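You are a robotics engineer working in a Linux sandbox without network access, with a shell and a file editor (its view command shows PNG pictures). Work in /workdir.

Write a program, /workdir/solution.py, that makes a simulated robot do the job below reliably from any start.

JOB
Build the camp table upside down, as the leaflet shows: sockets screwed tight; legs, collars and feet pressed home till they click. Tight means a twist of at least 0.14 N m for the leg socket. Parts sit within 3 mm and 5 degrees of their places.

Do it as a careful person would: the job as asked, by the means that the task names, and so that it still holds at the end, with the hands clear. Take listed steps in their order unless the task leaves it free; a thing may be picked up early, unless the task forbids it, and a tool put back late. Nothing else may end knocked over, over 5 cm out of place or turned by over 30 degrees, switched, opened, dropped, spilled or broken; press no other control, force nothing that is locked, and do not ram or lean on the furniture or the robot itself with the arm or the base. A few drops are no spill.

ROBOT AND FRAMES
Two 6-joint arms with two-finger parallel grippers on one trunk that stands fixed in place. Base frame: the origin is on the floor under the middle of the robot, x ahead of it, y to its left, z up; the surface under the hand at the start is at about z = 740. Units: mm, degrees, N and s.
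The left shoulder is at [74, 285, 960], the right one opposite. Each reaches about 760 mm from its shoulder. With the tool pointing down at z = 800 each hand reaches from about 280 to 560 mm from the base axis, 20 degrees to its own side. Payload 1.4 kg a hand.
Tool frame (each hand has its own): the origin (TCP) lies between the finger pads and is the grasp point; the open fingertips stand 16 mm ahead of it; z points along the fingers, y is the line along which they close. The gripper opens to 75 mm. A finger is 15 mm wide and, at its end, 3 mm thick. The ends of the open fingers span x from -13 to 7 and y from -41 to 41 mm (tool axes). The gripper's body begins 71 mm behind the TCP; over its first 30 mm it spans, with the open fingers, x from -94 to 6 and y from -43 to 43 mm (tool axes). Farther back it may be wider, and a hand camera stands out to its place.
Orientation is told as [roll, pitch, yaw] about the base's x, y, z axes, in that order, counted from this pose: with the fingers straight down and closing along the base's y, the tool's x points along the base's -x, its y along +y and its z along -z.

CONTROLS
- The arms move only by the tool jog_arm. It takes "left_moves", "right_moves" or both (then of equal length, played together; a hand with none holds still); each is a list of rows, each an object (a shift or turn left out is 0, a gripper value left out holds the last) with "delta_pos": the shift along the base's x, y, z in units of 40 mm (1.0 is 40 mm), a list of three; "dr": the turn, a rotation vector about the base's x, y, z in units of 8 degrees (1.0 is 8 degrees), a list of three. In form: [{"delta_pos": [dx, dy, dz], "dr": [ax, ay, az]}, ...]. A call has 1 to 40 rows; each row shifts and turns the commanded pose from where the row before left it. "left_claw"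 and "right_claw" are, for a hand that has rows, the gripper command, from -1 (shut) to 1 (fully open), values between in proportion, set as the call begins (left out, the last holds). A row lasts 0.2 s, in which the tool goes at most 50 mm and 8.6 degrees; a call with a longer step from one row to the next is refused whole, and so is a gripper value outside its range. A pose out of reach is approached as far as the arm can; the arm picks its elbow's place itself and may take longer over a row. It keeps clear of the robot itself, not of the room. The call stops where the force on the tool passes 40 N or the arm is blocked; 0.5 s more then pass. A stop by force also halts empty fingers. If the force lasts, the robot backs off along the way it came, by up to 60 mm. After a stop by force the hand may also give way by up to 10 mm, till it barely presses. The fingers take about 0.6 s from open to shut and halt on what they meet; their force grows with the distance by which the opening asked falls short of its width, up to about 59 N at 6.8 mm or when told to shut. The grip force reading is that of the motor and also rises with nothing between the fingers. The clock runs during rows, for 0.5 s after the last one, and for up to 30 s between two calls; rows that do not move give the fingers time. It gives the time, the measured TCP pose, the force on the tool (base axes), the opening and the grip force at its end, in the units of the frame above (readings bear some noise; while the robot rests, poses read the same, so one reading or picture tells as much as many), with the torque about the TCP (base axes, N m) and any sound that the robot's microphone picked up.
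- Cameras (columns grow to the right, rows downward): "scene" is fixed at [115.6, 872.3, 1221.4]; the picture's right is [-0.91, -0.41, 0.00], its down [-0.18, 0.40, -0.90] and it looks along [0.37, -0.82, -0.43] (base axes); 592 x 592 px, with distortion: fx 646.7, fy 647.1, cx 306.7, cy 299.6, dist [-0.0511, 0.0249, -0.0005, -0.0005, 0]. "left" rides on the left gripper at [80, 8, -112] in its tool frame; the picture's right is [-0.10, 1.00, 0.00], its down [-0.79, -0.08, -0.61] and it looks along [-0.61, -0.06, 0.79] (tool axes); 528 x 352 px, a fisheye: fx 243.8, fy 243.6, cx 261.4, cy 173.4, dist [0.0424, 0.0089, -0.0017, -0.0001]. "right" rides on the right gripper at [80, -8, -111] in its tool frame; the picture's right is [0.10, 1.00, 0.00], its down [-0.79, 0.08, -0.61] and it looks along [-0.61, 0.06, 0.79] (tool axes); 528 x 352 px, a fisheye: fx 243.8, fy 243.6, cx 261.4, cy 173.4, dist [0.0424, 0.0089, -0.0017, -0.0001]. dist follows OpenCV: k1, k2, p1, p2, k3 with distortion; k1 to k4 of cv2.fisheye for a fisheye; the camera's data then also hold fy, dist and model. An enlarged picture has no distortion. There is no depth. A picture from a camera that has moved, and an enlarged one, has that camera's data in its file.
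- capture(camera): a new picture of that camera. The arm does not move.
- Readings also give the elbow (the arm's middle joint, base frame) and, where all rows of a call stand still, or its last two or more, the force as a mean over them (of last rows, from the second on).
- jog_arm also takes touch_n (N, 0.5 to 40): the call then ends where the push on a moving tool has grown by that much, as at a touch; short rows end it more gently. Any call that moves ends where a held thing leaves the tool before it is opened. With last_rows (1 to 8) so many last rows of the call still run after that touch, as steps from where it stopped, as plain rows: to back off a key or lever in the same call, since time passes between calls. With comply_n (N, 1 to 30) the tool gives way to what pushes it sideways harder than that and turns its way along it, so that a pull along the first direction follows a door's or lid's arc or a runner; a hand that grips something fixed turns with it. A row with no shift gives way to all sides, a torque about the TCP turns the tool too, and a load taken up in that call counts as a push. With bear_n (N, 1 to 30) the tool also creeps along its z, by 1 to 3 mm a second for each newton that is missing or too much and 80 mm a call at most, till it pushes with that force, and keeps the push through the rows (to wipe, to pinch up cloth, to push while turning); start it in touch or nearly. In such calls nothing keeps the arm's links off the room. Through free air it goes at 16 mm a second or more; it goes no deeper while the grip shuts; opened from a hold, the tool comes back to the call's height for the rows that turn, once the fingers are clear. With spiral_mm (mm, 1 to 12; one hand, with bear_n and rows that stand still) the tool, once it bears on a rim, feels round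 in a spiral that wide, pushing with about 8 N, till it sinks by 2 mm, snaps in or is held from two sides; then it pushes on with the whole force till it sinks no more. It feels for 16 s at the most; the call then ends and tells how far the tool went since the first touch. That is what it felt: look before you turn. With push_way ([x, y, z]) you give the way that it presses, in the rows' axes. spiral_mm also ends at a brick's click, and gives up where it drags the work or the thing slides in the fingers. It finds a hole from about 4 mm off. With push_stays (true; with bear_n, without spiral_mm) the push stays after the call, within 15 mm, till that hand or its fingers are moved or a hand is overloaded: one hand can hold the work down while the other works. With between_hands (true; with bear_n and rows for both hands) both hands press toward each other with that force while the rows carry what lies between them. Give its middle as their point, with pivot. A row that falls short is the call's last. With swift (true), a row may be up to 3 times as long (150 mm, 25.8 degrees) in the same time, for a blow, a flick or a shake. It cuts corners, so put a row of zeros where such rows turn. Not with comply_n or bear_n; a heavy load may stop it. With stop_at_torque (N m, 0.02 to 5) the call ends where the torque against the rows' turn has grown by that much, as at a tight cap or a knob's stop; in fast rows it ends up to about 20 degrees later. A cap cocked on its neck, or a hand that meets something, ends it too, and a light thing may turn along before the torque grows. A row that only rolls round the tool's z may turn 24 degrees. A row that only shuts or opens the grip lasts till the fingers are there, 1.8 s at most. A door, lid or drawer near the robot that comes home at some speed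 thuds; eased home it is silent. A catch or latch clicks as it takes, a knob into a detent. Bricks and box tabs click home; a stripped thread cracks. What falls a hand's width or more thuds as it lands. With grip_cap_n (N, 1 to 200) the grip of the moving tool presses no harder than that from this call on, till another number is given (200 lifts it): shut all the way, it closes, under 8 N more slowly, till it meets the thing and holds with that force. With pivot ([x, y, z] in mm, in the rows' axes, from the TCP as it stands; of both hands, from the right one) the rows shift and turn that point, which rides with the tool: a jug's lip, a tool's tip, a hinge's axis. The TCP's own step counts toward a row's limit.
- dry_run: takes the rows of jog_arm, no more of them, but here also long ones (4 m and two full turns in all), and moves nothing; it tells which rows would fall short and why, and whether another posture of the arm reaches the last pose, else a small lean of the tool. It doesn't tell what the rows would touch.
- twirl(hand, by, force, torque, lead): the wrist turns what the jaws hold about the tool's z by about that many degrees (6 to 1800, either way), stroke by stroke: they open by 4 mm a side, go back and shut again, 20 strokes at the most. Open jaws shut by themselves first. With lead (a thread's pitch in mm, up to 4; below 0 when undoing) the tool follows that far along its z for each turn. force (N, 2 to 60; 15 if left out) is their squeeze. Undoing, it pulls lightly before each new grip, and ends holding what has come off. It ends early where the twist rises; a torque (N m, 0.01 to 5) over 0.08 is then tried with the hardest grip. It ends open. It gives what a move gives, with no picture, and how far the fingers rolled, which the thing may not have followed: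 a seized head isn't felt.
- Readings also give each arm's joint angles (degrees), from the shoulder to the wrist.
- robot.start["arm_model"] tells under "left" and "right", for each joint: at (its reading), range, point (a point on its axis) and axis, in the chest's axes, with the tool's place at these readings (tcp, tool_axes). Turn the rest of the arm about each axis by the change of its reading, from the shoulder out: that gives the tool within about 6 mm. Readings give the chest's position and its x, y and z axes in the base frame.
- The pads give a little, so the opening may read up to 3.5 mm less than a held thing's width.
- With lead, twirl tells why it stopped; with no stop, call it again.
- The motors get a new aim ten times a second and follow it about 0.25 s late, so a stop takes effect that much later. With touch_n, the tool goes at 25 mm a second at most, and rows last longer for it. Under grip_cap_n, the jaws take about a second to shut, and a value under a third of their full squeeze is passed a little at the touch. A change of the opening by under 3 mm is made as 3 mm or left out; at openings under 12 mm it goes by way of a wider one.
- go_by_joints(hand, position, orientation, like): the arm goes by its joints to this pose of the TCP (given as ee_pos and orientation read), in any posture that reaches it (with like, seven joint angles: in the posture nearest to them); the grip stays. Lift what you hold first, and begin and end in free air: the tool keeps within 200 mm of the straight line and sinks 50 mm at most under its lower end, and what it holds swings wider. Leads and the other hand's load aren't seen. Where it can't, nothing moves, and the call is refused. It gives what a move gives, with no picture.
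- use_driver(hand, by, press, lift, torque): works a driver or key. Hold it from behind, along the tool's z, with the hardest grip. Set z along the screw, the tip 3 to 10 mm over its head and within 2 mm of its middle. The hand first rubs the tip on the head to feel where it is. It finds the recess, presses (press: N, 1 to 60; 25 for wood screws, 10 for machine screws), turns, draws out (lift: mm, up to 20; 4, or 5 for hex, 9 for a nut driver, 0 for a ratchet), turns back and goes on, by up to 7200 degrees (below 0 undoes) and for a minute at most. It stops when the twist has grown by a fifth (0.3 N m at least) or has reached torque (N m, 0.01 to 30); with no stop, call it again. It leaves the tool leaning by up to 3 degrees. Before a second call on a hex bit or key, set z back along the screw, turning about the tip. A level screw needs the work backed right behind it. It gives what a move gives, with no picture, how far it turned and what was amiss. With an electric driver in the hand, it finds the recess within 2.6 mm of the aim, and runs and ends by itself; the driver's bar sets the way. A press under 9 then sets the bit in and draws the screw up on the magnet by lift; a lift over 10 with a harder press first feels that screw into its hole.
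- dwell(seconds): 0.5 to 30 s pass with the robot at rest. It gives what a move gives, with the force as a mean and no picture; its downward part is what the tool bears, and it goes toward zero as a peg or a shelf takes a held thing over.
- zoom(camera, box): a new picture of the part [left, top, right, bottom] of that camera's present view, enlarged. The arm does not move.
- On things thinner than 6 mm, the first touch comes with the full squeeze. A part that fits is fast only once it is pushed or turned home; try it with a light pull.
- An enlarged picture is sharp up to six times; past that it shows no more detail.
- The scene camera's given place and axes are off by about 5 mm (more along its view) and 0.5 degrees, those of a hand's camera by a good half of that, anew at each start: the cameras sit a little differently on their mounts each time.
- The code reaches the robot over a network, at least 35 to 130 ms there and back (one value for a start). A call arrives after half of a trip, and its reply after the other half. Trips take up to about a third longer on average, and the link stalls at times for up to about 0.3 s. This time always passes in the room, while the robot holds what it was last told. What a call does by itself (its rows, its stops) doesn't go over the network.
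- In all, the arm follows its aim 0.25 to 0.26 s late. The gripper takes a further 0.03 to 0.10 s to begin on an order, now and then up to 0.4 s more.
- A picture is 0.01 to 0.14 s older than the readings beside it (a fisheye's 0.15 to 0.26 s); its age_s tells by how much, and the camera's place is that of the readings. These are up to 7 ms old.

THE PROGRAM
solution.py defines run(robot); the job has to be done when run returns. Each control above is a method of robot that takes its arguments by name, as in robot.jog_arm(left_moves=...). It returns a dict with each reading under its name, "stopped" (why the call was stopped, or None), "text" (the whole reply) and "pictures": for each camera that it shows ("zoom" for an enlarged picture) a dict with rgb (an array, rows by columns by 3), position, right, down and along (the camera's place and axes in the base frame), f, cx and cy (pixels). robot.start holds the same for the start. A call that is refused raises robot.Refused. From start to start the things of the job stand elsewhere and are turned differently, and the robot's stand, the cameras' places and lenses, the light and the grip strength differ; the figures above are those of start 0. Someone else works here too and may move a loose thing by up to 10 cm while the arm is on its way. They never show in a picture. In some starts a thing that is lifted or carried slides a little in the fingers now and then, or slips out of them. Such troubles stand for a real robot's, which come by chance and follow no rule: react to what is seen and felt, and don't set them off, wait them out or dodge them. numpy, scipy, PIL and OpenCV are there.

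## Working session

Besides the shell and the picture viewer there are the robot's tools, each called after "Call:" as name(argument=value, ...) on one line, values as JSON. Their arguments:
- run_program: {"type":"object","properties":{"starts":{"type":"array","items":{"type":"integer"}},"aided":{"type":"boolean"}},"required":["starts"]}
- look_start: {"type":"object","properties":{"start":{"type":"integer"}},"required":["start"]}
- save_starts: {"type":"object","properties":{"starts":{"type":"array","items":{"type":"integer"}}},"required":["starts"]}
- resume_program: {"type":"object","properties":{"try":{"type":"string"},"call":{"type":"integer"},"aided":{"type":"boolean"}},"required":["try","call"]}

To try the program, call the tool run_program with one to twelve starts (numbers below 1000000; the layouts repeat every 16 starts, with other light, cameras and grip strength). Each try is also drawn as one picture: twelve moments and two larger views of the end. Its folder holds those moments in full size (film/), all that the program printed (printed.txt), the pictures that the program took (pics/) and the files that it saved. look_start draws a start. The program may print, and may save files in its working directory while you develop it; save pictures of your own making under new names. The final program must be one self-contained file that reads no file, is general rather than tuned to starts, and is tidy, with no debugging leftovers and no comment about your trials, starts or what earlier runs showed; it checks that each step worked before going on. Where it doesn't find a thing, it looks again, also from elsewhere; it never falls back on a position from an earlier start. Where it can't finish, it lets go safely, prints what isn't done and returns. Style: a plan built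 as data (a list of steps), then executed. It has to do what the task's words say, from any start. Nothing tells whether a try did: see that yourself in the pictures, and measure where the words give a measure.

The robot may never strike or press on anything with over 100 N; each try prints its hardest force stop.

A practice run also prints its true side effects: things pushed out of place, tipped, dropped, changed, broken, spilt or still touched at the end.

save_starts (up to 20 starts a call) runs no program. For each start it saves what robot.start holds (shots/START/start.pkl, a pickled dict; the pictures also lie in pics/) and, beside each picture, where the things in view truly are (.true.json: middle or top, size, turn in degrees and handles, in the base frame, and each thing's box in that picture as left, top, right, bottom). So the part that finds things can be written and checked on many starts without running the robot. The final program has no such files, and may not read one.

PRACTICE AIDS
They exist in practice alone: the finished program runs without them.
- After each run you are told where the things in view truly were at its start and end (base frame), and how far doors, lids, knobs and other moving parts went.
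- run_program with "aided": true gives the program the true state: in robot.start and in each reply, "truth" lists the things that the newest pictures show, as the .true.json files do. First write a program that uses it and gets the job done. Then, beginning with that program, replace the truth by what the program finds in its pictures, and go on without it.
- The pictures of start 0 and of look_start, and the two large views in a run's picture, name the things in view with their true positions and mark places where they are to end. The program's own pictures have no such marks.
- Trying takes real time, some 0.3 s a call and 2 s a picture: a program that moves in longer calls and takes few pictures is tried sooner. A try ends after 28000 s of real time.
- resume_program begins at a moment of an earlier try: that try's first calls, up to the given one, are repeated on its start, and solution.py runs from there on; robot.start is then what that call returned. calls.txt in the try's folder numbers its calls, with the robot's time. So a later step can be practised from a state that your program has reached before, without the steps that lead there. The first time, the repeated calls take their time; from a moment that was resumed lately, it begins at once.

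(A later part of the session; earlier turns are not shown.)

```bash
cd /workdir; wc -l src/*.py; cat src/i_skills.py
```

```text
   203 src/a_geo.py
   140 src/b_shapes.py
   358 src/c_vision.py
   174 src/d_belief.py
   239 src/e_arm.py
   232 src/f_world.py
   415 src/g_plan.py
   145 src/h_find.py
   543 src/i_skills.py
  2449 total
# ---------------------------------------------------------------- the work

THREAD = 1080.0
LIGHT_GRIP, FIRM_GRIP = 9.0, 30.0
HANDY_RANGE = (335.0, 560.0)
ATTEMPTS = 6


@dataclass(frozen=True)
class Step:
    kind: str
    slot: int
    action: str


class Builder:
    def __init__(self, robot):
        pictures = robot.start["pictures"]
        seats = {hand: inverse(read_pose(robot.start, hand)) @ camera_pose(pictures[hand]) for hand in HANDS}
        self.link, self.belief = Link(robot), Belief(seats)
        self.arms = {hand: Arm(self.link, hand, self.belief) for hand in HANDS}
        self.world = World(self.belief, self.arms)
        self.last_seen, self.clicks_counted = None, 0

    # ---- getting about

    def other(self, arm):
        return self.arms["left" if arm.hand == "right" else "right"]

    def nearer_arm(self, point):
        return self.arms["left" if point[1] > 60 else "right"]

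    def travel(self, arm, joints):
        if not self.attempt(self.park, self.other(arm)):
            self.park(arm)
            self.park(self.other(arm))
        self.drive(arm, joints)

    def drive(self, arm, joints):
        part = self.world.held(arm.hand)
        for margin in (18, 12, 7):
            path = find_path(self.world, arm.hand, joints, arm.width, part and (part.kind, part.local), margin)
            if path is not None:
                return arm.follow(path, 2 * margin)
        raise Setback(f"no clear path for the {arm.hand} arm")

    def park(self, arm, postures=PARKED):
        if norm(arm.joints - postures[arm.hand]) > 8:
            self.drive(arm, postures[arm.hand])

    def back_off(self, arm):
        arm.aim, arm.grasp = arm.reading, None
        arm.slide(self.world.standoff(arm.hand, arm.tool))

    # ---- looking

    def look(self, arm, view=None):
        """Corrects the belief from a picture, a wide one unless given, allowing for the top having been pushed."""
        view, belief = view or arm.capture(), self.belief
        state, covariance = belief.state.copy(), belief.covariance.copy()
        self.world.mask(view)
        for pushed in (0, 5, 15, 15):
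            belief.loosen("top", pushed * np.array([0.3, 1, 1]))
            if belief.observe(view, arm.hand, arm.joints):
                return view
            if pushed == 15 and (top := find_top([view], BOARD_HEIGHT)) is not None:
                belief.state[belief.slots["top"]] = top[:3]
        belief.state, belief.covariance = state, covariance
        return view

    def watch(self, arm):
        """Has the other hand see where this one has pushed the top; returns how far it was turned clockwise."""
        watcher, before = self.other(arm), self.belief.value("top")[0]
        self.belief.loosen("top", [1.5, 3, 3])
        self.look(watcher, watcher.zoom(carry(self.belief.top, block((*-TOP_HALF, 0), (*TOP_HALF, 0)))))
        return before - self.belief.value("top")[0]

    def lookouts(self, arm, targets, distance, count, eyes=(), skip=(), beside=None):
        """Takes a hand's camera to several views of some points and yields each wide picture."""
        eyes = list(eyes)
        for _ in range(count):
            for joints in viewpoints(self.world, arm.hand, targets, distance, eyes, skip, beside)[:3]:
                try:
                    (self.drive if beside else self.travel)(arm, joints)
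                except Setback:
                    continue
                view = self.look(arm)
                eyes.append(view.frame[:3, 3])
                yield view
                break

    def close_up(self, arm, points, skip):
        view = arm.zoom(points)
        self.world.mask(view, skip, view.distance(np.mean(points, 0)) + 5)
        return view

    def get_bearings(self):
        """Finds the top, and calibrates both arms and their cameras against it."""
        scene = self.link.call("capture", camera="scene")["pictures"]["scene"]
        views = [View(scene, camera_pose(scene))] + [arm.capture() for arm in self.arms.values()]
        for arm in self.arms.values():
            if find_top(views, BOARD_HEIGHT) is None:
                arm.follow([WATCHING[arm.hand]], 20)
                views.append(arm.capture())
        if (top := find_top(views, BOARD_HEIGHT)) is None:
            raise Setback("the table top can't be found")
        self.belief.begin(top)
        for hand, arm in self.arms.items():
            middle = self.belief.top[:3, 3] + (0, -60 * SIDE[hand], 0)
            fits = [arm.find_fingers() for _ in self.lookouts(arm, [middle], 260, 4)]
            if not any(fit.quality > 0.45 for fit in fits):
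                raise Setback(f"the {hand} fingers don't stand out in the pictures")
            self.belief.eyes[hand] = inverse(max(fits, key=lambda fit: fit.quality).frame) @ self.belief.seats[hand]
        if norm((self.belief.top - self.belief.board)[:3, 3]) > 12:
            raise Setback("the pictures of the board and the top don't agree")

    def missing(self, kinds):
        return [kind for kind in kinds if sum(part.kind == kind for part in self.world.parts) < STOCK[kind]]

    def inspect(self, arm, view, doubts, first=()):
        """Notes the missing parts that a wide picture shows clearly or bears out; adds what may be one to the doubts."""
        world = self.world
        for point, kinds in [*first, *suspects(world, view)][:24]:
            if not self.missing(kinds) or world.room(balls(point, 0)) < 5:
                continue
            close = view if SHAPES[kinds[0]].long else self.close_up(arm, point + block((-44, -44, -12), (44, 44, 20)), ())
            kind, fit = identify(world, close, point, kinds)
            seen = Sighting(kind, fit, shown(close, kind, fit.frame), view.frame[:3, 3])
            overlaps = world.room(np.vstack([carry_balls(fit.frame, part_balls(kind)), balls(seen.middle, 3)])) < -3
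            if overlaps or not self.missing([kind]):
                continue
            backers = [other for other in doubts if seen.bears_out(other)]
            if seen.clear or backers:
                world.parts.append(Part(kind))
                world.put(world.parts[-1], max(seen, *backers, seen, key=lambda one: one.fit.quality * one.share).fit.frame)
            elif fit.quality > 0.45:
                doubts.append(seen)

    def survey(self, kinds):
        """Looks over the table, and again at whatever was in doubt, until all parts of these kinds are known."""
        def look_at(target, eyes=(), first=()):
            for arm in (self.nearer_arm(target), self.other(self.nearer_arm(target))):
                for view in self.lookouts(arm, [target], 220, 1, eyes) if self.missing(kinds) else ():
                    return self.inspect(arm, view, doubts, first)

        places, doubts, checked = [carry(self.belief.board, (x, y, 0)) for x, y in SURVEY], [], []
        if self.last_seen is not None:
            near = np.r_[self.last_seen[:2], BOARD_HEIGHT]
            places, self.last_seen = sorted([near, *places], key=lambda place: norm(place - near)), None
        for some in (places[:3], places[3:7], places[7:]):
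            for place in some:
                look_at(place)
            for _ in range(4):
                unsure = [one for one in doubts if self.world.room(balls(one.middle, 0)) > 5 and self.missing(LOOKALIKES[one.kind])
                          and sum(norm(one.middle - place) < 25 for place in checked) < 1 + (one.fit.quality > 0.7)]
                if unsure:
                    best = max(unsure, key=lambda one: one.fit.quality * (1 + one.share))
                    checked.append(best.middle)
                    eyes = [one.eye for one in doubts if norm(one.middle - best.middle) < 25]
                    look_at(best.middle, eyes, [(best.middle, LOOKALIKES[best.kind])])

    def remeasure(self, arm, part):
        """Measures a part again from where the camera is; returns whether it was seen well."""
        world, shape = self.world, SHAPES[part.kind]
        around = carry(world.frame(part), shape.vertices[::12])
        around = np.vstack([around + step for step in block((-9, -9, -4), (9, 9, 4 if part.slot is None else 25))])
        view = self.close_up(arm, around, [part] + (part.slot is not None) * world.stack(part))
        fit = refit(world, view, part)
        seen = fit.quality > FAIR_FIT[part.kind] - 0.12 and shown(view, part.kind, fit.frame) > 0.25
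        if seen:
            world.put(part, fit.frame)
        return seen

    def confirm(self, arm, part):
        """Makes sure with a hand's camera, from several sides if need be, that a part is in its place; else forgets it."""
        world = self.world
        self.belief.loosen("top", [1, 2, 2])
        here = [self.look(arm)] * int(in_view(carry(inverse(arm.tool), [world.middle(part)]), arm.width)[0])
        views = self.lookouts(arm, [world.middle(part)], 220, 2, [view.frame[:3, 3] for view in here], world.stack(part))
        if not any(self.remeasure(arm, part) for _ in itertools.chain(here, views)):
            self.last_seen = world.middle(part) if self.last_seen is None else self.last_seen
            world.parts.remove(part)
            raise Setback(f"a {part.kind} isn't where it should be")

    def measure_hold(self, arm, part):
        """Measures how a part sits in the fingers, where it may have slid or swung."""
        shape, tool, before = SHAPES[part.kind], arm.tool, self.world.frame(part)
        view = self.close_up(arm, carry(before, shape.vertices[::12]), [part])
        covariance = doubt([0.3, 3, 0.3], [0.7, 0.3, 0.7], tool[:3, :3]) + doubt(0, [0, 0, 2.5])
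        fit = fit_shape([view], shape.pieces, before, covariance, inverse(part.local)[:3, 3])
        self.world.put(part, fit.frame, arm.hand)

    def gauge(self, arm, part, supports):
        """Measures a held part against what it goes on, with the other hand's camera as a second eye.

        Returns the covariance of its place across the opening.
        """
        world, shape, shots = self.world, SHAPES[part.kind], []

        def shoot(viewer):
            for support in supports:
                if in_view(carry(inverse(viewer.tool), [world.mouth(support)]), viewer.width)[0]:
                    around = world.mouth(support) + block((-20, -20, -20), (20, 20, 45))
                    shots.append((self.close_up(viewer, around, [part, *world.stack(support)]), support))

        mouths = np.array([world.mouth(support) for support in supports])
        eyes = [carry(arm.tool, EYE[:3, 3])] if in_view(carry(inverse(arm.tool), mouths), arm.width).any() else []
        fit = Fit(world.frame(part), doubt(1.5, 2.5), np.zeros(0))
        for k, wide in enumerate(self.lookouts(self.other(arm), mouths, 230, 4, eyes, [part, *supports], arm)):
            for viewer in [self.other(arm)] + [arm] * (k == 0):
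                shoot(viewer)
            views = []
            for view, support in shots:
                found = anchored(view.without(shape.pieces, world.frame(part), 3), SHAPES[support.kind], world.frame(support))
                if found:
                    found.hidden = view.hidden
                    views.append(found)
            guesses = [arm.tool @ spin(EY, swing) @ part.local for swing in ((0, -4, 4, -8, 8) if shape.long else (0,))]
            fit = best_fit(views, shape.pieces, guesses, doubt(1.5, 2.5))
            spread = np.linalg.eigvalsh(fit.covariance[3:5, 3:5])[-1] + np.radians(shape.rod) ** 2 * fit.covariance[2, 2]
            repeated = k > 0 and any(angle(eye - mouths.mean(0), wide.frame[:3, 3] - mouths.mean(0)) < 10 for eye in eyes)
            if fit.quality > 0.5 and (spread < (0.55 + 0.15 * k) ** 2 or repeated):
                break
            eyes.append(wide.frame[:3, 3])
        if fit.quality < 0.45:
            return 3.0 * np.eye(2)
        world.put(part, fit.frame, arm.hand)
        return fit.covariance[3:5, 3:5]

    # ---- handling

    def grasp(self, part, move):
        """Comes up to a part, measures it again if it is loose, and closes the fingers on it."""
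        arm, grasp, world = self.arms[move.hand], move.grasp, self.world
        arm.grip(grasp.opening)
        standoff = inverse(world.frame(part)) @ world.standoff(arm.hand, world.frame(part) @ move.pick)
        for doubted in (False, True):
            self.travel(arm, self.belief.joints_for(arm.hand, world.frame(part) @ standoff))
            self.look(arm)
            if part.slot is not None or self.remeasure(arm, part) or doubted:
                break
            self.confirm(arm, part)
        tool = world.frame(part) @ move.pick
        joints = self.belief.joints_for(arm.hand, tool)[None]
        if world.gaps(world.obstacles(arm.hand, [part]), arm.hand, joints, grasp.opening) < 0 or joint_room(joints) < 1:
            raise Outdated(f"the {part.kind} needs another grip where it lies now")
        arm.grasp = grasp
        arm.slide(world.frame(part) @ standoff @ shift(z=14), 2.5)
        arm.slide(tool, 1.5)
        error = (inverse(arm.tool) @ tool)[:3, 3]
        part.refuge = (part.base, part.local, part.slot)
        part.base, part.local = arm.hand, shift(*error * (1, 0, 1)) @ inverse(grasp.frame)
        arm.pinch(SHAPES[part.kind].squeeze)
        return arm

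    def hold_of(self, arm, part):
        return [replace(arm.grasp, frame=inverse(part.local))]

    def place(self, arm, part, stance):
        """Carries a held part to a stance and lowers it there; returns the tool's pose at which it is all down."""
        world, base = self.world, self.world.ground(stance.frame)
        cost, tool = Stance(world, part, stance.frame, supports=stance.supports, force=stance.force,
                            choices=self.hold_of(arm, part)).best(arm.hand)
        if np.isinf(cost):
            raise Setback(f"the {part.kind} can't be put there as it is held")
        local = inverse(world.base(base)) @ tool @ part.local

        def above(height):
            return moved(world.base(base) @ local, height * UP) @ inverse(part.local)

        self.travel(arm, self.belief.joints_for(arm.hand, above(stance.rise)))
        part.refuge = (base, local, stance.supports[0].slot if stance.supports else None)
        self.look(arm)
        self.measure_hold(arm, part)
        if not stance.supports:
            arm.slide(above(5), 2.0)
            arm.lower(above(0), -1)
            return above(0)
        mouth, stop = stance.rise - HOVER, THREAD / 300 if part.kind == "socket" else -1
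        arm.slide(above(stance.rise), 2.5)
        for _ in range(3):
            covariance = self.gauge(arm, part, stance.supports)
            arm.slide(above(mouth + 3.5), 1.3)
            mouths = np.array([world.mouth(support) for support in stance.supports])
            if arm.seek(above(mouth), mouths, min(6, 0.45 * (mouth - stop)), covariance):
                part.slot = stance.supports[0].slot
                if arm.lower(above(0), stop) < mouth - min(25, (mouth - stop) / 2):
                    return above(0)
            arm.ease()
            arm.slide(above(stance.rise + 10 * bool(SHAPES[part.kind].rod)), 2.5)
            part.slot = None
            self.belief.loosen("top", [0.7, 2, 2])
        raise Setback(f"the {part.kind} didn't go on")

    def release(self, arm, part, frame):
        """Lets go of a part, which comes to rest at this pose, and backs off."""
        arm.ease()
        arm.grip(arm.grasp.opening)
        self.world.put(part, frame)
        self.back_off(arm)

    def carry_out(self, part, move):
        """Picks a part up and lowers it onto the move's target; returns the arm and the tool's pose there."""
        arm = self.grasp(part, move)
        arm.slide(moved(arm.tool, LIFT * UP))
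        return arm, self.place(arm, part, move.target)

    def shift_aside(self, part, move):
        arm, seat = self.carry_out(part, move)
        self.release(arm, part, seat @ part.local)

    def make_room(self, parts):
        """Gets one of some parts that can't be taken out into the open, or else moves what is in its way."""
        for way, part in itertools.product((rough_move, clearing_move), parts):
            if found := way(self.world, part):
                return self.shift_aside(*found)
        raise Setback(f"no {parts[0].kind} can be reached")

    def fetch_early(self, plan):
        """Moves the small parts that the frame would shut in to where they stay within reach."""
        for _ in range(4):
            if parts := hemmed_in(self.world, plan):
                if not self.attempt(self.make_room, parts):
                    self.recover()

    def goals(self, part, step):
        frame = self.belief.top @ home(step.kind, step.slot)
        supports = [self.world.fitted(*support) for support in supports_of(step.kind, step.slot)]
        return [Stance(self.world, part, moved(frame, short * UP), supports=supports, force=16 * (step.action == "press"),
                       extra=short / 25) for short in ((0, 20, 40) if step.action == "thread" else (0,))]

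    def deliver(self, step):
        """Starts a part on its seat, regripping and making room as needed; ends holding it there."""
        world, target = self.world, (self.belief.top @ home(step.kind, step.slot))[:3, 3]
        order = {part: norm(world.middle(part) - target) + 200 * world.whim * CHANCE.random() for part in world.parts}
        for _ in range(10):
            if not world.loose(step.kind):
                self.survey([step.kind])
            parts = sorted(world.loose(step.kind), key=lambda part: order.get(part, 0))
            if not parts:
                raise Setback(f"no {step.kind} can be found")
            routes = ((part, route(world, part, self.goals(part, step))) for part in parts)
            part, moves = next(((part, moves) for part, moves in routes if moves), (None, []))
            with contextlib.suppress(Outdated):
                if len(moves) == 1:
                    return part, *self.carry_out(part, moves[0])
                if moves:
                    order[part] = -1
                    self.shift_aside(part, moves[0])
                else:
                    self.make_room(parts)
        raise Setback(f"no grip takes the {step.kind} to its place")

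    def left_on(self, step):
        """The part that an earlier attempt has left on its seat, if any."""
        part = self.world.fitted(step.kind, step.slot)
        if part:
            self.confirm(self.nearer_arm(self.world.middle(part)), part)
        return part

    # ---- fastening

    def bring_in_reach(self, arm, part):
        """Drags the top by the socket on a corner that is hard to reach, where that undoes the turn that tightening gives it."""
        corner = self.world.frame(part)[:3, 3]
        way = np.clip(np.clip(corner[0], *HANDY_RANGE) - corner[0], -55, 55) * EX
        if norm(way) > 15 and np.cross(corner - self.belief.top[:3, 3], way)[2] > 0:
            self.belief.drag_top(corner, arm.drag(way))
            self.look(arm)

    def screw(self, step):
        """Spins a socket down with fingers that slip once it is seated, then tightens it till the top turns along."""
        world, part, seat = self.world, self.left_on(step), home(step.kind, step.slot)
        if part is None:
            part, arm, _ = self.deliver(step)
            self.bring_in_reach(arm, part)
            self.release(arm, part, self.belief.top @ seat @ shift(z=THREAD / 300))
            self.confirm(self.other(arm), part)
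        part.local = seat @ shift(z=max(0.0, THREAD - part.turned) / 300)
        origin = world.frame(part)[:3, 3]
        hand, grasp, spins = longest_stroke(world, part, pose(at=origin))
        arm = self.arms[hand]

        def tools(turns):
            return pose(at=world.frame(part)[:3, 3]) @ spin(UP, spins[0] - turns) @ grasp.frame

        arm.grip(grasp.opening)
        self.travel(arm, self.belief.joints_for(hand, world.standoff(hand, tools(0))))
        self.park(self.other(arm), WATCHING)
        self.look(arm)
        arm.grasp, squeeze, most = grasp, LIGHT_GRIP, part.turned + 2 * THREAD
        while not part.done:
            if part.turned > most:
                raise Setback("the socket doesn't get tight")
            arm.slide(tools(0), 2.0)
            arm.pinch(squeeze)
            run = np.linspace(0, spins[0] - spins[-1], 2 + int((spins[0] - spins[-1]) / 7.5))
            homeward = np.clip(0.6 * (origin - world.frame(part)[:3, 3]), -4, 4) * (1, 1, 0)
            turned = arm.twist(moved(tools(run), np.outer(run / run[-1], homeward)))
            arm.grip(grasp.opening)
            part.turned += turned
            part.local = seat @ shift(z=max(0.0, THREAD - part.turned) / 300)
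            self.watch(arm)
            arm.play(arm.reading_for(tools(run[run < turned + 4][::-1])))
            if part.turned > THREAD + 60:
                arm.slide(tools(0), 2.0)
                arm.pinch()
                for turn in range(8, 37, 4):
                    arm.play([arm.pushing(tools(turn), 1.5)])
                    part.done = self.watch(arm) > 1.5
                    if part.done:
                        break
                arm.play([arm.reading_for(tools(turn))], rest=0)
                arm.grip(grasp.opening)
                squeeze = min(squeeze + 2, 2 * LIGHT_GRIP)
        self.back_off(arm)

    def press(self, step):
        """Presses a part home, harder and harder till it clicks."""
        part = self.left_on(step)
        if part is None:
            part, arm, seat = self.deliver(step)
        else:
            arm = self.grasp(part, firmest_move(self.world, part))
            seat = arm.tool
        if SHAPES[part.kind].squeeze < FIRM_GRIP:
            arm.pinch(FIRM_GRIP)
        part.done = self.link.clicks > self.clicks_counted or arm.press(seat, TRAVEL[part.kind])
        self.release(arm, part, self.belief.top @ home(step.kind, step.slot))
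        if not part.done:
            raise Setback(f"the {part.kind} didn't click")

    def thread(self, step):
        """Slides a brace down two legs."""
        world, part, seat = self.world, self.left_on(step), home(step.kind, step.slot)

        def stuck():
            ends = carry(inverse(seat) @ part.local, np.outer([-1, 1], EX) * SHAPES[part.kind].rod)
            return ends[:, 2].max() > 6

        if part is None or stuck():
            if part is None:
                part, arm, _ = self.deliver(step)
            else:
                arm = self.grasp(part, firmest_move(world, part))
                tool = self.belief.top @ seat @ inverse(part.local)
                if arm.lower(tool, -1) > 6:
                    arm.slide(moved(tool, (TRAVEL[part.kind] + LIFT) * UP), 4.0)
                    part.slot = None
                    self.place(arm, part, self.goals(part, step)[0])
            self.release(arm, part, self.belief.top @ seat)
            self.confirm(self.other(arm), part)
            if stuck():
                raise Setback(f"the {part.kind} is stuck on the legs")
        part.local, part.done = seat, True

    # ---- the whole job

    def put_away(self, arm, part):
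        """Sets a held part down in the handiest place, if need be just as it is held."""
        world, hold, frame = self.world, self.hold_of(arm, part), self.world.frame(part)
        options = list(stages(world, part, world.middle(part), hold))
        options += [Stance(world, part, world.rest(part.kind, moved(frame, spot - world.middle(part))), extra=3, choices=hold)
                    for spot in free_spots(world, part, [world.middle(part)] * 3)]
        stance = min(options, key=lambda stance: stance.best(arm.hand)[0] + world.whim * CHANCE.random())
        self.release(arm, part, self.place(arm, part, stance) @ part.local)

    def free_hand(self, arm):
        """Has a hand let go of what it holds, or see where that has got to if it has slipped out."""
        part = self.world.held(arm.hand)
        arm.ease()
        if part and not arm.holding:
            self.last_seen = self.world.middle(part)
            part.base, part.local, part.slot = part.refuge
            self.release(arm, part, self.world.frame(part))
            self.confirm(arm, part)
        elif part and part.slot is None:
            self.attempt(arm.slide, moved(arm.tool, 25 * UP))
            self.put_away(arm, part)
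        elif part:
            self.release(arm, part, self.world.frame(part))
        elif arm.grasp:
            arm.grip(arm.grasp.opening)
            self.back_off(arm)

    def recover(self):
        """Frees both hands after a setback, and looks for what has gone missing."""
        for arm in list(self.arms.values()) * 4:
            if arm.grasp:
                self.attempt(self.free_hand, arm)
        self.belief.loosen("top", [1.5, 3, 3])
        if self.last_seen is not None:
            self.attempt(self.survey, STOCK)

    def attempt(self, action, *arguments):
        try:
            action(*arguments)
        except Setback as setback:
            print(f"Setback: {setback}.")
            return False
        return True

    def perform(self, step):
        self.clicks_counted = self.link.clicks
        getattr(self, step.action)(step)

    def build(self, plan):
        """Works through the plan, kind by kind; a step that fails is put off and tried another way."""
        for _, steps in itertools.groupby(plan, lambda step: step.kind):
            waiting = [(step, 0) for step in steps]
            while waiting:
                step, failures = waiting.pop(0)
                if failures == ATTEMPTS:
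                    return
                self.world.whim = 0.4 * failures
                if not self.attempt(self.perform, step):
                    waiting.append((step, failures + 1))
                    self.recover()

    def finish(self, plan):
        """Takes the hands out of the way and tells what isn't done."""
        for arm in self.arms.values():
            if not self.world.held(arm.hand):
                self.attempt(self.park, arm)
        undone = [step for step in plan if not getattr(self.world.fitted(step.kind, step.slot), "done", False)]
        print("Not done: " + ", ".join(f"{step.kind} at corner {step.slot}" for step in undone) if undone else "The table is built.")


PLAN = ([Step("socket", slot, "screw") for slot in (1, 0, 2, 3)]
        + [Step("leg", slot, "press") for slot in (1, 0, 3, 2)]
        + [Step("long brace", slot, "thread") for slot in (0, 2)]
        + [Step("short brace", slot, "thread") for slot in (0, 1)]
        + [Step("collar", slot, "press") for slot in (1, 0, 3, 2)]
        + [Step("foot", slot, "press") for slot in (1, 0, 3, 2)])


def run(robot):
    builder = Builder(robot)
    if any(builder.attempt(builder.get_bearings) for _ in range(3)):
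        builder.attempt(builder.survey, STOCK)
        builder.fetch_early(PLAN)
        builder.build(PLAN)
    builder.finish(PLAN)
```

```bash
cd /workdir; cat src/e_arm.py; cat /tmp/m.py; cat dev/tail.py
```

```text
# ---------------------------------------------------------------- driving an arm and its camera

OPEN, BACK_OFF, MOST_LAG = 75.0, 36.0, 88.0


def read_pose(reply, hand):
    turn = Rotation.from_euler("xyz", reply[hand + "_orientation"], degrees=True).as_matrix()
    return pose(turn @ np.diag([-1.0, 1.0, -1.0]), reply[hand + "_ee_pos"])


def between(start, end, count):
    twist = twist_between(start, end)
    return [nudged(start, twist * k / count) for k in range(1, count + 1)]


class Link:
    """The robot, its newest readings, and how many clicks it has heard."""

    def __init__(self, robot):
        self.robot, self.reply, self.clicks = robot, robot.start, 0

    def call(self, control, **arguments):
        try:
            reply = getattr(self.robot, control)(**arguments)
        except self.robot.Refused as refusal:
            raise Setback(f"{control} was refused: {refusal}") from refusal
        self.reply = {**self.reply, **reply}
        self.clicks += bool(re.search("heard:.*(click|snap)", reply["text"]))
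        return reply


class Arm:
    """One arm. Its aim is the pose it would read if nothing pushed on it; its tool pose is the true one."""

    def __init__(self, link, hand, belief):
        self.link, self.hand, self.belief = link, hand, belief
        self.lens = link.reply["pictures"][hand]
        self.aim, self.lead, self.grasp = self.reading, np.zeros(6), None

    @property
    def reply(self):
        return self.link.reply

    @property
    def reading(self):
        return read_pose(self.reply, self.hand)

    @property
    def joints(self):
        return backward(self.hand, self.reading)

    @property
    def tool(self):
        return self.belief.tool(self.hand, self.joints)

    @property
    def width(self):
        return self.reply[self.hand + "_grip_width"]

    @property
    def holding(self):
        return 0.68 * self.grasp.width < self.width < self.grasp.width + 3

    def play(self, aims, rest=1, **options):
        """Moves the aim through these poses, a row each; every joint is led by what its friction swallows."""
        rows, most = [], np.array([8.5, 49]) * (3 if options.get("swift") else 1)
        for aim in aims:
            for step in between(self.aim, aim, 1 + int(max(norm(twist_between(self.aim, aim).reshape(2, 3)) / (most - (0.8, 11))))):
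                here, there = backward(self.hand, self.aim), backward(self.hand, step)
                lead = np.clip(self.lead + 6 * (there - here), -JOINT_FRICTION, JOINT_FRICTION)
                twist = (twist_between(self.aim, step) + twist_between(forward(self.hand, there), forward(self.hand, there + lead))
                         - twist_between(forward(self.hand, here), forward(self.hand, here + self.lead)))
                count = 1 + int(max(norm(twist.reshape(2, 3)) / most))
                rows += [{"delta_pos": (twist[3:] / 40 / count).tolist(), "dr": (twist[:3] / 8 / count).tolist()}] * count
                self.aim, self.lead = step, lead
        rows += [{}] * rest
        for first in range(0, len(rows), 40):
            if self.link.call("jog_arm", **{self.hand + "_moves": rows[first:first + 40]}, **options)["stopped"]:
                self.aim, self.lead = self.reading, np.zeros(6)
                raise Stopped(f"the {self.hand} arm was stopped: {self.reply['stopped']}")

    def settle(self, goal, within):
        """Corrects for friction and sag till the readings show this pose, or backs off if it is held up."""
        wound = np.zeros(6)
        for turn in range(7):
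            self.aim = self.reading
            error = twist_between(self.aim, goal)
            if (norm(error.reshape(2, 3)) < np.multiply((0.65, 1), within + 0.6 * max(0, turn - 2))).all():
                return
            stuck = norm(error[3:]) > 2.5 and wound[3:] @ unit(error[3:]) > max(8, 2 * norm(error[3:]))
            if stuck or error[5] < -1 and self.reply[self.hand + "_force"][2] > 6:
                self.play([nudged(self.aim, -wound)])
                self.aim = self.reading
                if norm(error[3:]) > within + 4:
                    raise Setback(f"something is in the {self.hand} hand's way")
                return
            self.play([nudged(self.aim, error * (0.7 if turn else 1))])
            wound += error * (0.7 if turn else 1)

    def follow(self, waypoints, pace):
        """Runs through joint angles, at so many mm a row."""
        aims, here = [], self.joints
        for there in waypoints:
            samples = forward(self.hand, np.linspace(here, there, 21))
            steps = twist_between(samples[:-1], samples[1:])
            count = 1 + int(20 * max(norm(steps[:, :3]).max() / 7.4, norm(steps[:, 3:]).max() / pace))
            aims += list(forward(self.hand, np.linspace(here, there, count + 1)[1:]))
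            here = there
        self.aim = self.reading
        self.play(aims)
        self.settle(aims[-1], 6.0)

    def reading_for(self, tool):
        joints = self.belief.joints_for(self.hand, tool)
        if np.min(joint_room(joints)) < -1:
            raise Setback(f"a pose is out of the {self.hand} arm's reach")
        return forward(self.hand, joints)

    def slide(self, tool, within=None, pace=10.0):
        """Moves the tool straight to a true pose, and settles there if a tolerance is given."""
        goal = self.reading_for(tool)
        twist = twist_between(self.aim, goal)
        self.play(between(self.aim, goal, 1 + int(max(norm(twist[:3]) / 5, norm(twist[3:]) / pace))))
        if within:
            self.settle(goal, within)

    def seek(self, tool, mouths, depth, covariance):
        """Lets the held part feel its way, pressing lightly, into the openings that it touches at this pose.

        It feels farther where its place is less certain. A brace with one eye on is swung about that eye.
        """
        local, reach = carry(inverse(tool), mouths), np.linalg.cholesky(covariance + 0.6 * np.eye(2)) / 3.3
        bias, sunk = np.zeros(6), np.zeros(len(mouths))
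        for k in range(13):
            aside = np.r_[max(0, k - 3) * reach @ RING[19 * k % len(RING)], 0]
            hinge, lever = mouths[sunk.argmax()], mouths[sunk.argmin()] - mouths[sunk.argmax()]
            goal = moved(tool, aside)
            if np.ptp(sunk) > 2.5:
                goal = swung(tool, hinge, np.degrees(2 * np.cross(lever, aside)[2] / (lever @ lever)))
            force = min(0.4 * k, 3.5 if sunk.min() > 2 else 1.6)
            self.play([self.pushing(moved(nudged(goal, bias), -3.5 * UP), force)])
            error, sunk = twist_between(self.tool, goal), (mouths - carry(self.tool, local))[:, 2]
            if sunk.min() > depth:
                self.play([self.reading_for(moved(nudged(tool, bias), -(error[5] + 1) * UP))])
                return True
            bias[:5] += np.clip(0.6 * error[:5], -2, 2) * (sunk.max() < 1.5)
        return False

    def lower(self, tool, until, stride=8.0):
        """Goes gently down to a height above this pose, or till it is held up; returns the height reached."""
        aimed = self.aim[2, 3] - self.reading[2, 3] + self.tool[2, 3] - tool[2, 3]
        while True:
            height = self.tool[2, 3] - tool[2, 3]
            if height < until + 1 or height - aimed > 7 or aimed < until - 4:
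                return height
            aimed -= np.clip(aimed - until + 1, 3, stride)
            self.slide(moved(tool, aimed * UP), pace=4)

    def ease(self):
        """Stops pushing."""
        self.play([self.reading])

    def pushing(self, tool, force, way=-UP):
        """The aim at which the tool, held up at this pose, pushes with a force, as far as it can."""
        joints = backward(self.hand, self.reading_for(tool))
        wound = wind_up(self.hand, joints, force * way)
        return forward(self.hand, joints + wound * min(1, MOST_LAG / max(lag(self.hand, joints, force), 1)))

    def drag(self, by):
        """Slides what the fingers hold along the table, with as much force as that takes; returns how far it went."""
        start = self.tool
        for force in np.arange(0, 6, 0.75):
            if (self.tool - start)[:3, 3] @ unit(by) < norm(by) - 4:
                self.play(between(self.aim, self.pushing(moved(start, by), force, unit(by)), 3 if force else 12))
        self.ease()
        return (self.tool - start)[:3, 3] * (1, 1, 0)

    def press(self, seat, travel):
        """Pushes down harder and harder, then with a short run-up, till something clicks; returns whether it did."""
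        def level(above):
            return moved(seat, UP * (self.tool[2, 3] - seat[2, 3] + above))

        clicks, most = self.link.clicks, min(30, MOST_LAG / lag(self.hand, self.joints, 1))
        with contextlib.suppress(Stopped):
            for force in np.linspace(0, most, 2 + int(most / 3))[1:]:
                if self.link.clicks == clicks:
                    self.play([self.pushing(level(0), force)])
        for run_up in (3, 5, 8, 11, 14):
            if self.link.clicks == clicks and self.holding and run_up + 5 < travel:
                with contextlib.suppress(Stopped):
                    self.ease()
                    self.slide(level(run_up + 3))
                    self.play([self.pushing(moved(seat, -min(2 * run_up, 16) * UP), 0.8 * most)], swift=True)
        return self.link.clicks > clicks

    def grip(self, width, squeeze=200):
        self.play([], rest=3, grip_cap_n=squeeze, **{self.hand + "_claw": float(np.clip(2 * width / OPEN - 1, -1, 1))})

    def pinch(self, squeeze=200):
        self.grip(0, squeeze)
        if not self.holding:
            raise Setback(f"the {self.hand} fingers didn't close on the part as they should")

    def twist(self, tools):
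        """Turns clockwise through these poses with fingers that may slip; returns the degrees turned."""
        before = self.tool
        try:
            self.play(self.reading_for(tools))
        except Stopped:
            if "left the tool" not in self.reply["stopped"]:
                raise
        return (10 - twist_between(before, self.tool)[2]) % 360 - 10

    def view(self, picture):
        view = View(picture, self.belief.camera(self.hand, self.joints))
        for vertices in hand_pieces(self.width + 1):
            view.hide(carry(self.tool, vertices), 1.5)
        return view

    def capture(self):
        return self.view(self.link.call("capture", camera=self.hand)["pictures"][self.hand])

    def zoom(self, points, margin=8):
        """An enlarged picture that shows these points."""
        camera = self.belief.camera(self.hand, self.joints)
        pixels = lens_pixels(self.lens, carry(inverse(camera), points))
        least = max(45, 60 * self.lens["f"] / norm(np.mean(points, 0) - camera[:3, 3]))
        size = np.array(self.lens["rgb"].shape[1::-1])
        half = np.minimum(max(least, np.ptp(pixels, axis=0).max() / 2 + margin), size / 2)
        middle = np.clip((pixels.min(0) + pixels.max(0)) / 2, half, size - half)
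        box = [int(value) for value in np.r_[middle - half, middle + half]]
        return self.view(self.link.call("zoom", camera=self.hand, box=box)["pictures"]["zoom"])

    def find_fingers(self):
        """Fits the open fingers in their own camera's picture, starting from its nominal seat."""
        tips = [("dark", vertices) for vertices in finger_pieces(self.width, FINGER[:3])]
        view = self.zoom(carry(self.tool, [(7, side * self.width / 2, z) for side in (-1, 1) for z in (16, -20)]))
        view.frame, view.hidden[:] = self.belief.seats[self.hand], 0
        return fit_shape([view], tips, np.eye(4), doubt(0.1, 3))
import re,glob,sys
for f in sorted(glob.glob(f'/workdir/runs/{sys.argv[1]}_*/out.txt')):
    L=open(f).read().split('\n');cur=None;yaw=None;seq=[];out=[];n=0;lost=0
    def flush():
        global seq
        if seq: out.append('('+' '.join(seq)+')');seq=[]
    for l in L:
        if ' perform ' in l or 'END' in l:
            flush()
            if cur and 'socket' in cur: print(f.split('/')[3][-2:],cur,'strokes',n,'lost',lost,f'yaw {y0}>{yaw}',*out)
            cur=l.split()[-1];out=[];n=lost=0;y0=yaw
        m=re.search(r'obs .*top \[ *(-?[\d.]+)',l.split('moved')[-1] and l)
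        m=re.search(r'\] top \[ *(-?[\d.]+)',l)
        if m:
            y=float(m[1])
            if seq and seq[-1][-1]=='/': seq[-1]+=f'{yaw-y:.1f}'
            yaw=y
        if '. twist' in l: flush();n+=1;lost+='left the tool' in l
        m=re.search(r'\. screw .*Mz (-?[\d.]+) w ([\d.]+)',l)
        if m and float(m[2])<35: seq.append(f'{m[1]}/')


# ================= dev harness
import sys,os,pickle,time,traceback,inspect as _insp
from PIL import Image
np.set_printoptions(precision=1,suppress=True,linewidth=200)
_NAMES={'leg socket':'socket','lock collar':'collar','rubber foot':'foot','table leg':'leg','long brace':'long brace','short brace':'short brace'}
class _Cap(BaseException): pass
class _R:
    def __init__(s,r): s.r=r;s.start=r.start;s.n=0;s.clock=0;s.truth=r.start.get('truth');s.pics=0
    def __getattr__(s,k):
        f=getattr(s.r,k)
        if k=='Refused': return f
        def g(**a):
            if s.n>2400 or time.process_time()>800: raise _Cap()
            s.n+=1;o=f(**a);k=='jog_arm' and _jog(s,a,o);s.clock=o.get('clock',s.clock);s.pics+=k in('zoom','capture')
            if o.get('truth'): s.truth=o['truth']
            return o
        return g
_G={}
def _jog(s,a,o):
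    for h in HANDS:
        if h+'_moves' not in a: continue
        c=_G.setdefault('cmd',{}).get(h)
        if c is None: c=read_pose(o,h)
        else:
            for r in a[h+'_moves']: c=nudged(c,np.r_[np.multiply(r.get('dr',[0,0,0]),8),np.multiply(r.get('delta_pos',[0,0,0]),40)])
        if o['stopped']: c=read_pose(o,h)
        _G['cmd'][h]=c;fr=[x.function for x in _insp.stack(0)[2:7] if x.function not in('g','play','_play2')]
        open('jog.txt','a').write(f"{s.n} {h} {fr[0]} {len(a[h+'_moves'])} "+' '.join(f'{x:.2f}' for x in np.r_[backward(h,c),backward(h,read_pose(o,h))])+'\n')
def _dump(tag,*a):
    def slim(v):
        if isinstance(v,list): return [slim(x) for x in v]
        if isinstance(v,View): return ('view',cv2.imencode('.png',v.rgb,[cv2.IMWRITE_PNG_COMPRESSION,1])[1],np.packbits(v.hidden),v.lens,v.frame,v.slack)
        return v
    _G['j']=_G.get('j',0)+1;os.makedirs('dump',exist_ok=True);pickle.dump([slim(x) for x in a],open(f"dump/{_G['r'].n:04d}_{_G['j']}_{tag.replace(' ','')}.pkl",'wb'))
def _log(*a): _G['f'].write(f"[{_G['r'].n} {_G['r'].clock:.0f}] "+'  '*_G.get('d',0)+' '.join(str(x) for x in a)+'\n')
def _fmt(x):
    if isinstance(x,Part): return f'<{x.kind} {x.base} {x.slot}>'
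    if isinstance(x,Arm): return x.hand
    if isinstance(x,Stance): return f'S{x.frame[:3,3]}t{angle(x.frame[:3,2],UP):.0f}'
    if isinstance(x,Move): return f'M({x.hand} ga{angle(x.pick[:3,2],-UP):.0f}{"+-"[int(x.grasp.frame[0,2]<0)]} w{x.grasp.width} {x.grasp.frame[:3,3]} {_fmt(x.target)})'
    if isinstance(x,np.ndarray): return str(x[:3,3]) if x.shape==(4,4) else str(x) if x.size<8 else '..'
    if isinstance(x,(list,tuple)): return '['+' '.join(map(_fmt,x[:6]))+']'
    if isinstance(x,float): return f'{x:.2f}'
    if isinstance(x,View): return 'view'
    if isinstance(x,Fit): return f'fit q{x.quality:.2f}'
    if isinstance(x,Step): return f'{x.kind}/{x.slot}'
    return str(x)[:90]
def _trace(cls,name):
    f=getattr(cls,name)
    def g(self,*a,**k):
        _log(name,*map(_fmt,a));_G['d']=_G.get('d',0)+1
        try:
            o=f(self,*a,**k)
            if o is not None and not isinstance(o,(Arm,tuple)): _log('=',_fmt(o))
            return o
        except Setback as e:
            if not getattr(e,'said',0): _log('SETBACK',e);e.said=1
            raise
        finally: _G['d']-=1
    setattr(cls,name,g)
def _pic(v,lines,tag):
    im=np.clip(v.rgb*(150/max(np.percentile(v.rgb,80),40)),0,255).astype(np.uint8)
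    cs,_=cv2.findContours(v.hidden,cv2.RETR_LIST,cv2.CHAIN_APPROX_NONE);cv2.drawContours(im,cs,-1,(255,255,0),1)
    for l in lines:
        for u in v.project(l.points): cv2.circle(im,(int(round(u[0])),int(round(u[1]))),1,(255,0,0),-1)
    os.makedirs('dbg',exist_ok=True);Image.fromarray(im).save(f"dbg/{_G['r'].n:04d}_{tag.replace(' ','')}.jpg",quality=88)
_fit=fit_shape
def fit_shape(views,pieces,frame,cov,pivot=(0,0,0),*a,**k):
    f=_fit(views,pieces,frame,cov,pivot,*a,**k);kind=next((n for n,s in SHAPES.items() if s.pieces is pieces),'x');who=sys._getframe(1+(sys._getframe(1).f_code.co_name=='best_fit')).f_code.co_name
    if any(fr.function=='identify' for fr in _insp.stack(0)[1:6]): return f
    if any(fr.function=='refit' for fr in _insp.stack(0)[1:5]): return f
    _dump(who+'_'+kind,views,kind,frame,cov,pivot)
    _log('fit',kind,carry(f.frame,pivot),f'tilt {angle(f.frame[:3,2],UP):.1f} q{f.quality:.2f} n{len(f.matched)} moved',twist_between(frame@shift(*pivot),f.frame@shift(*pivot)))
    if who in('gauge',): _log('  sd',np.sqrt(np.diag(f.covariance))*10,'eyes',*[(v.frame[:3,3]-f.frame[:3,3]).round() for v in views])
    _G['i']=_G.get('i',0)+1
    for k,v in enumerate(views): _pic(v,[silhouette(v,pieces,f.frame)],f"{who}_{kind}_{_G['i']}_{k}")
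    return f
_ident=identify
def identify(world,view,point,kinds):
    kind,f=_ident(world,view,point,kinds);_log('identify',point,kinds,'->',kind,carry(f.frame,SHAPES[kind].middle),f'tilt {angle(f.frame[:3,2],UP):.0f} q{f.quality:.2f}')
    _pic(view,[silhouette(view,SHAPES[kind].pieces,f.frame)],'id_'+kind);return kind,f
_refit=refit
def refit(world,view,part):
    F=world.frame(part);f=_refit(world,view,part);k=part.kind;m=shift(*SHAPES[k].middle)
    _log('refit',k,carry(f.frame,SHAPES[k].middle),f'tilt {angle(f.frame[:3,2],UP):.1f} q{f.quality:.2f} v{shown(view,k,f.frame):.1f} moved',twist_between(F@m,f.frame@m))
    _dump('refit_'+k,view,k,F,copy.deepcopy(vars(world.belief)),part.slot);_pic(view,[silhouette(view,SHAPES[k].pieces,f.frame)],'refit_'+k);return f
_route=route
def route(world,part,goals):
    t=time.process_time();m=_route(world,part,goals);_log('route',part.kind,world.middle(part),_fmt(m),f'{time.process_time()-t:.0f}s');return m
_obs=Belief.observe
def _observe(self,view,hand,joints,fixed=()):
    rel=lambda:inverse(self.top)@self.tool(hand,joints);a=rel();b4=copy.deepcopy(vars(self));s4=self.state;o=_obs(self,view,hand,joints)
    if self.state is s4: o=f'IGNORED {o}' and (_log('obs ignored'),_dump('obs',view,b4,hand,joints),_pic(view,[straight_edges(view,self.top,rim_runs(TOP_HALF,14,TOP_THICK,'green'),5)],'obs'),o)[-1]
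    _log('obs',hand[0],'zoom' if fixed else '',o,'tool/top moved',twist_between(a,rel()),'top',self.value('top'),'board',self.value('board'))
    if fixed or not o: _pic(view,[silhouette(view,p,self.top@pl) for p,pl in fixed]+[straight_edges(view,self.top,rim_runs(TOP_HALF,14,TOP_THICK,'green'),5)],'obs')
    return o
Belief.observe=_observe
_play=Arm.play
def _play2(self,aims,rest=1,**o):
    try: _play(self,aims,rest,**o)
    finally:
        r=self.reply;h=self.hand;who=sys._getframe(1).f_code.co_name
        extra=[l for l in r['text'].split('\n') if not l.startswith(('left_','right_','chest','clock')) and l.strip() and 'joints allow' not in l and 'stops so far' not in l]
        F=np.array(r[h+'_force'])
        if who not in('settle','slide','follow') or extra or norm(F)>6:
            _log('.',who,self.tool[:3,3],'lag',twist_between(self.reading,self.aim),'F',F,'Mz',r[h+'_moment'][2],'w',r[h+'_grip_width'],*[e[:330] for e in extra])
Arm.play=_play2
for _n,_f in list(vars(Builder).items()):
    if callable(_f) and _n[0]!='_' and not _insp.isgeneratorfunction(_f) and _n not in('other','watch','look','close_up','missing','part_at','goals','drive','park','travel','hold_of','back_off','nearer_arm','attempt','left_on','carry_out','build'): _trace(Builder,_n)
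for _n in('lower','seek','press','drag'): _trace(Arm,_n)
def _save(b,name):
    st={k:v for k,v in vars(b).items() if k not in('link','arms','world','belief')};st['reply_']=b.link.reply
    st['n_']=_G['r'].n;st['k_']=_G.get('k',0)
    pickle.dump((vars(b.belief),[vars(p) for p in b.world.parts],st,{h:{k:v for k,v in vars(a).items() if k not in('link','belief','grasp')} for h,a in b.arms.items()},_G['start']),open(f'{name}.pkl','wb'));_log('CHECKPOINT',name,'pics',_G['r'].pics,'cpu',round(time.process_time()))
_perform=Builder.perform
def _perform2(self,step):
    _G['k']=k=PLAN.index(step)
    _G['c']=c=_G.get('c',-1)+1;_save(self,f'cp{c:02d}')
    return _perform(self,step)
Builder.perform=_perform2
_run=run
def run(robot):
    _G['f']=sys.stdout=open('out.txt','w',buffering=1);r=_G['r']=_R(robot);_G['start']={k:v for k,v in robot.start.items() if k!='truth'}
    try:
        if not RESUME: _run(r)
        else:
            bel,parts,st,arms,start=pickle.load(open(RESUME,'rb'));r.start=_G['start']=start;b=Builder(r);vars(b.belief).update(bel);b.world.parts=[p for p in b.world.parts if p.kind in('cup','stud') and not any(q['kind']=='cup' for q in parts)]+[Part(**p) for p in parts];vars(b).update(st)
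            for h in HANDS: vars(b.arms[h]).update({k:v for k,v in arms[h].items() if k in('aim','lead')})
            b.link.reply={**st.get('reply_',{}),**robot.start}
            r.n=st.get('n_',0)
            b.build([s for s in PLAN[:UNTIL] if not getattr(b.world.fitted(s.kind,s.slot),'done',0)])
            if not UNTIL: b.finish(PLAN)
            _save(b,'cp99')
    except _Cap: _log('CAPPED')
    except Exception: _log('CRASH',''.join(traceback.format_exc().splitlines(True)[-9:]))
    _log('END pics',r.pics,'cpu',round(time.process_time()))
def _attempt(self,action,*a):
    try: action(*a)
    except Setback as e: _log('FAILED',getattr(action,'__name__',''),*map(_fmt,a),e);return False
    except Exception:
        _log('CRASH',''.join(traceback.format_exc().splitlines(True)[-9:]));return False
    return True
Builder.attempt=_attempt
ATTEMPTS=4
```

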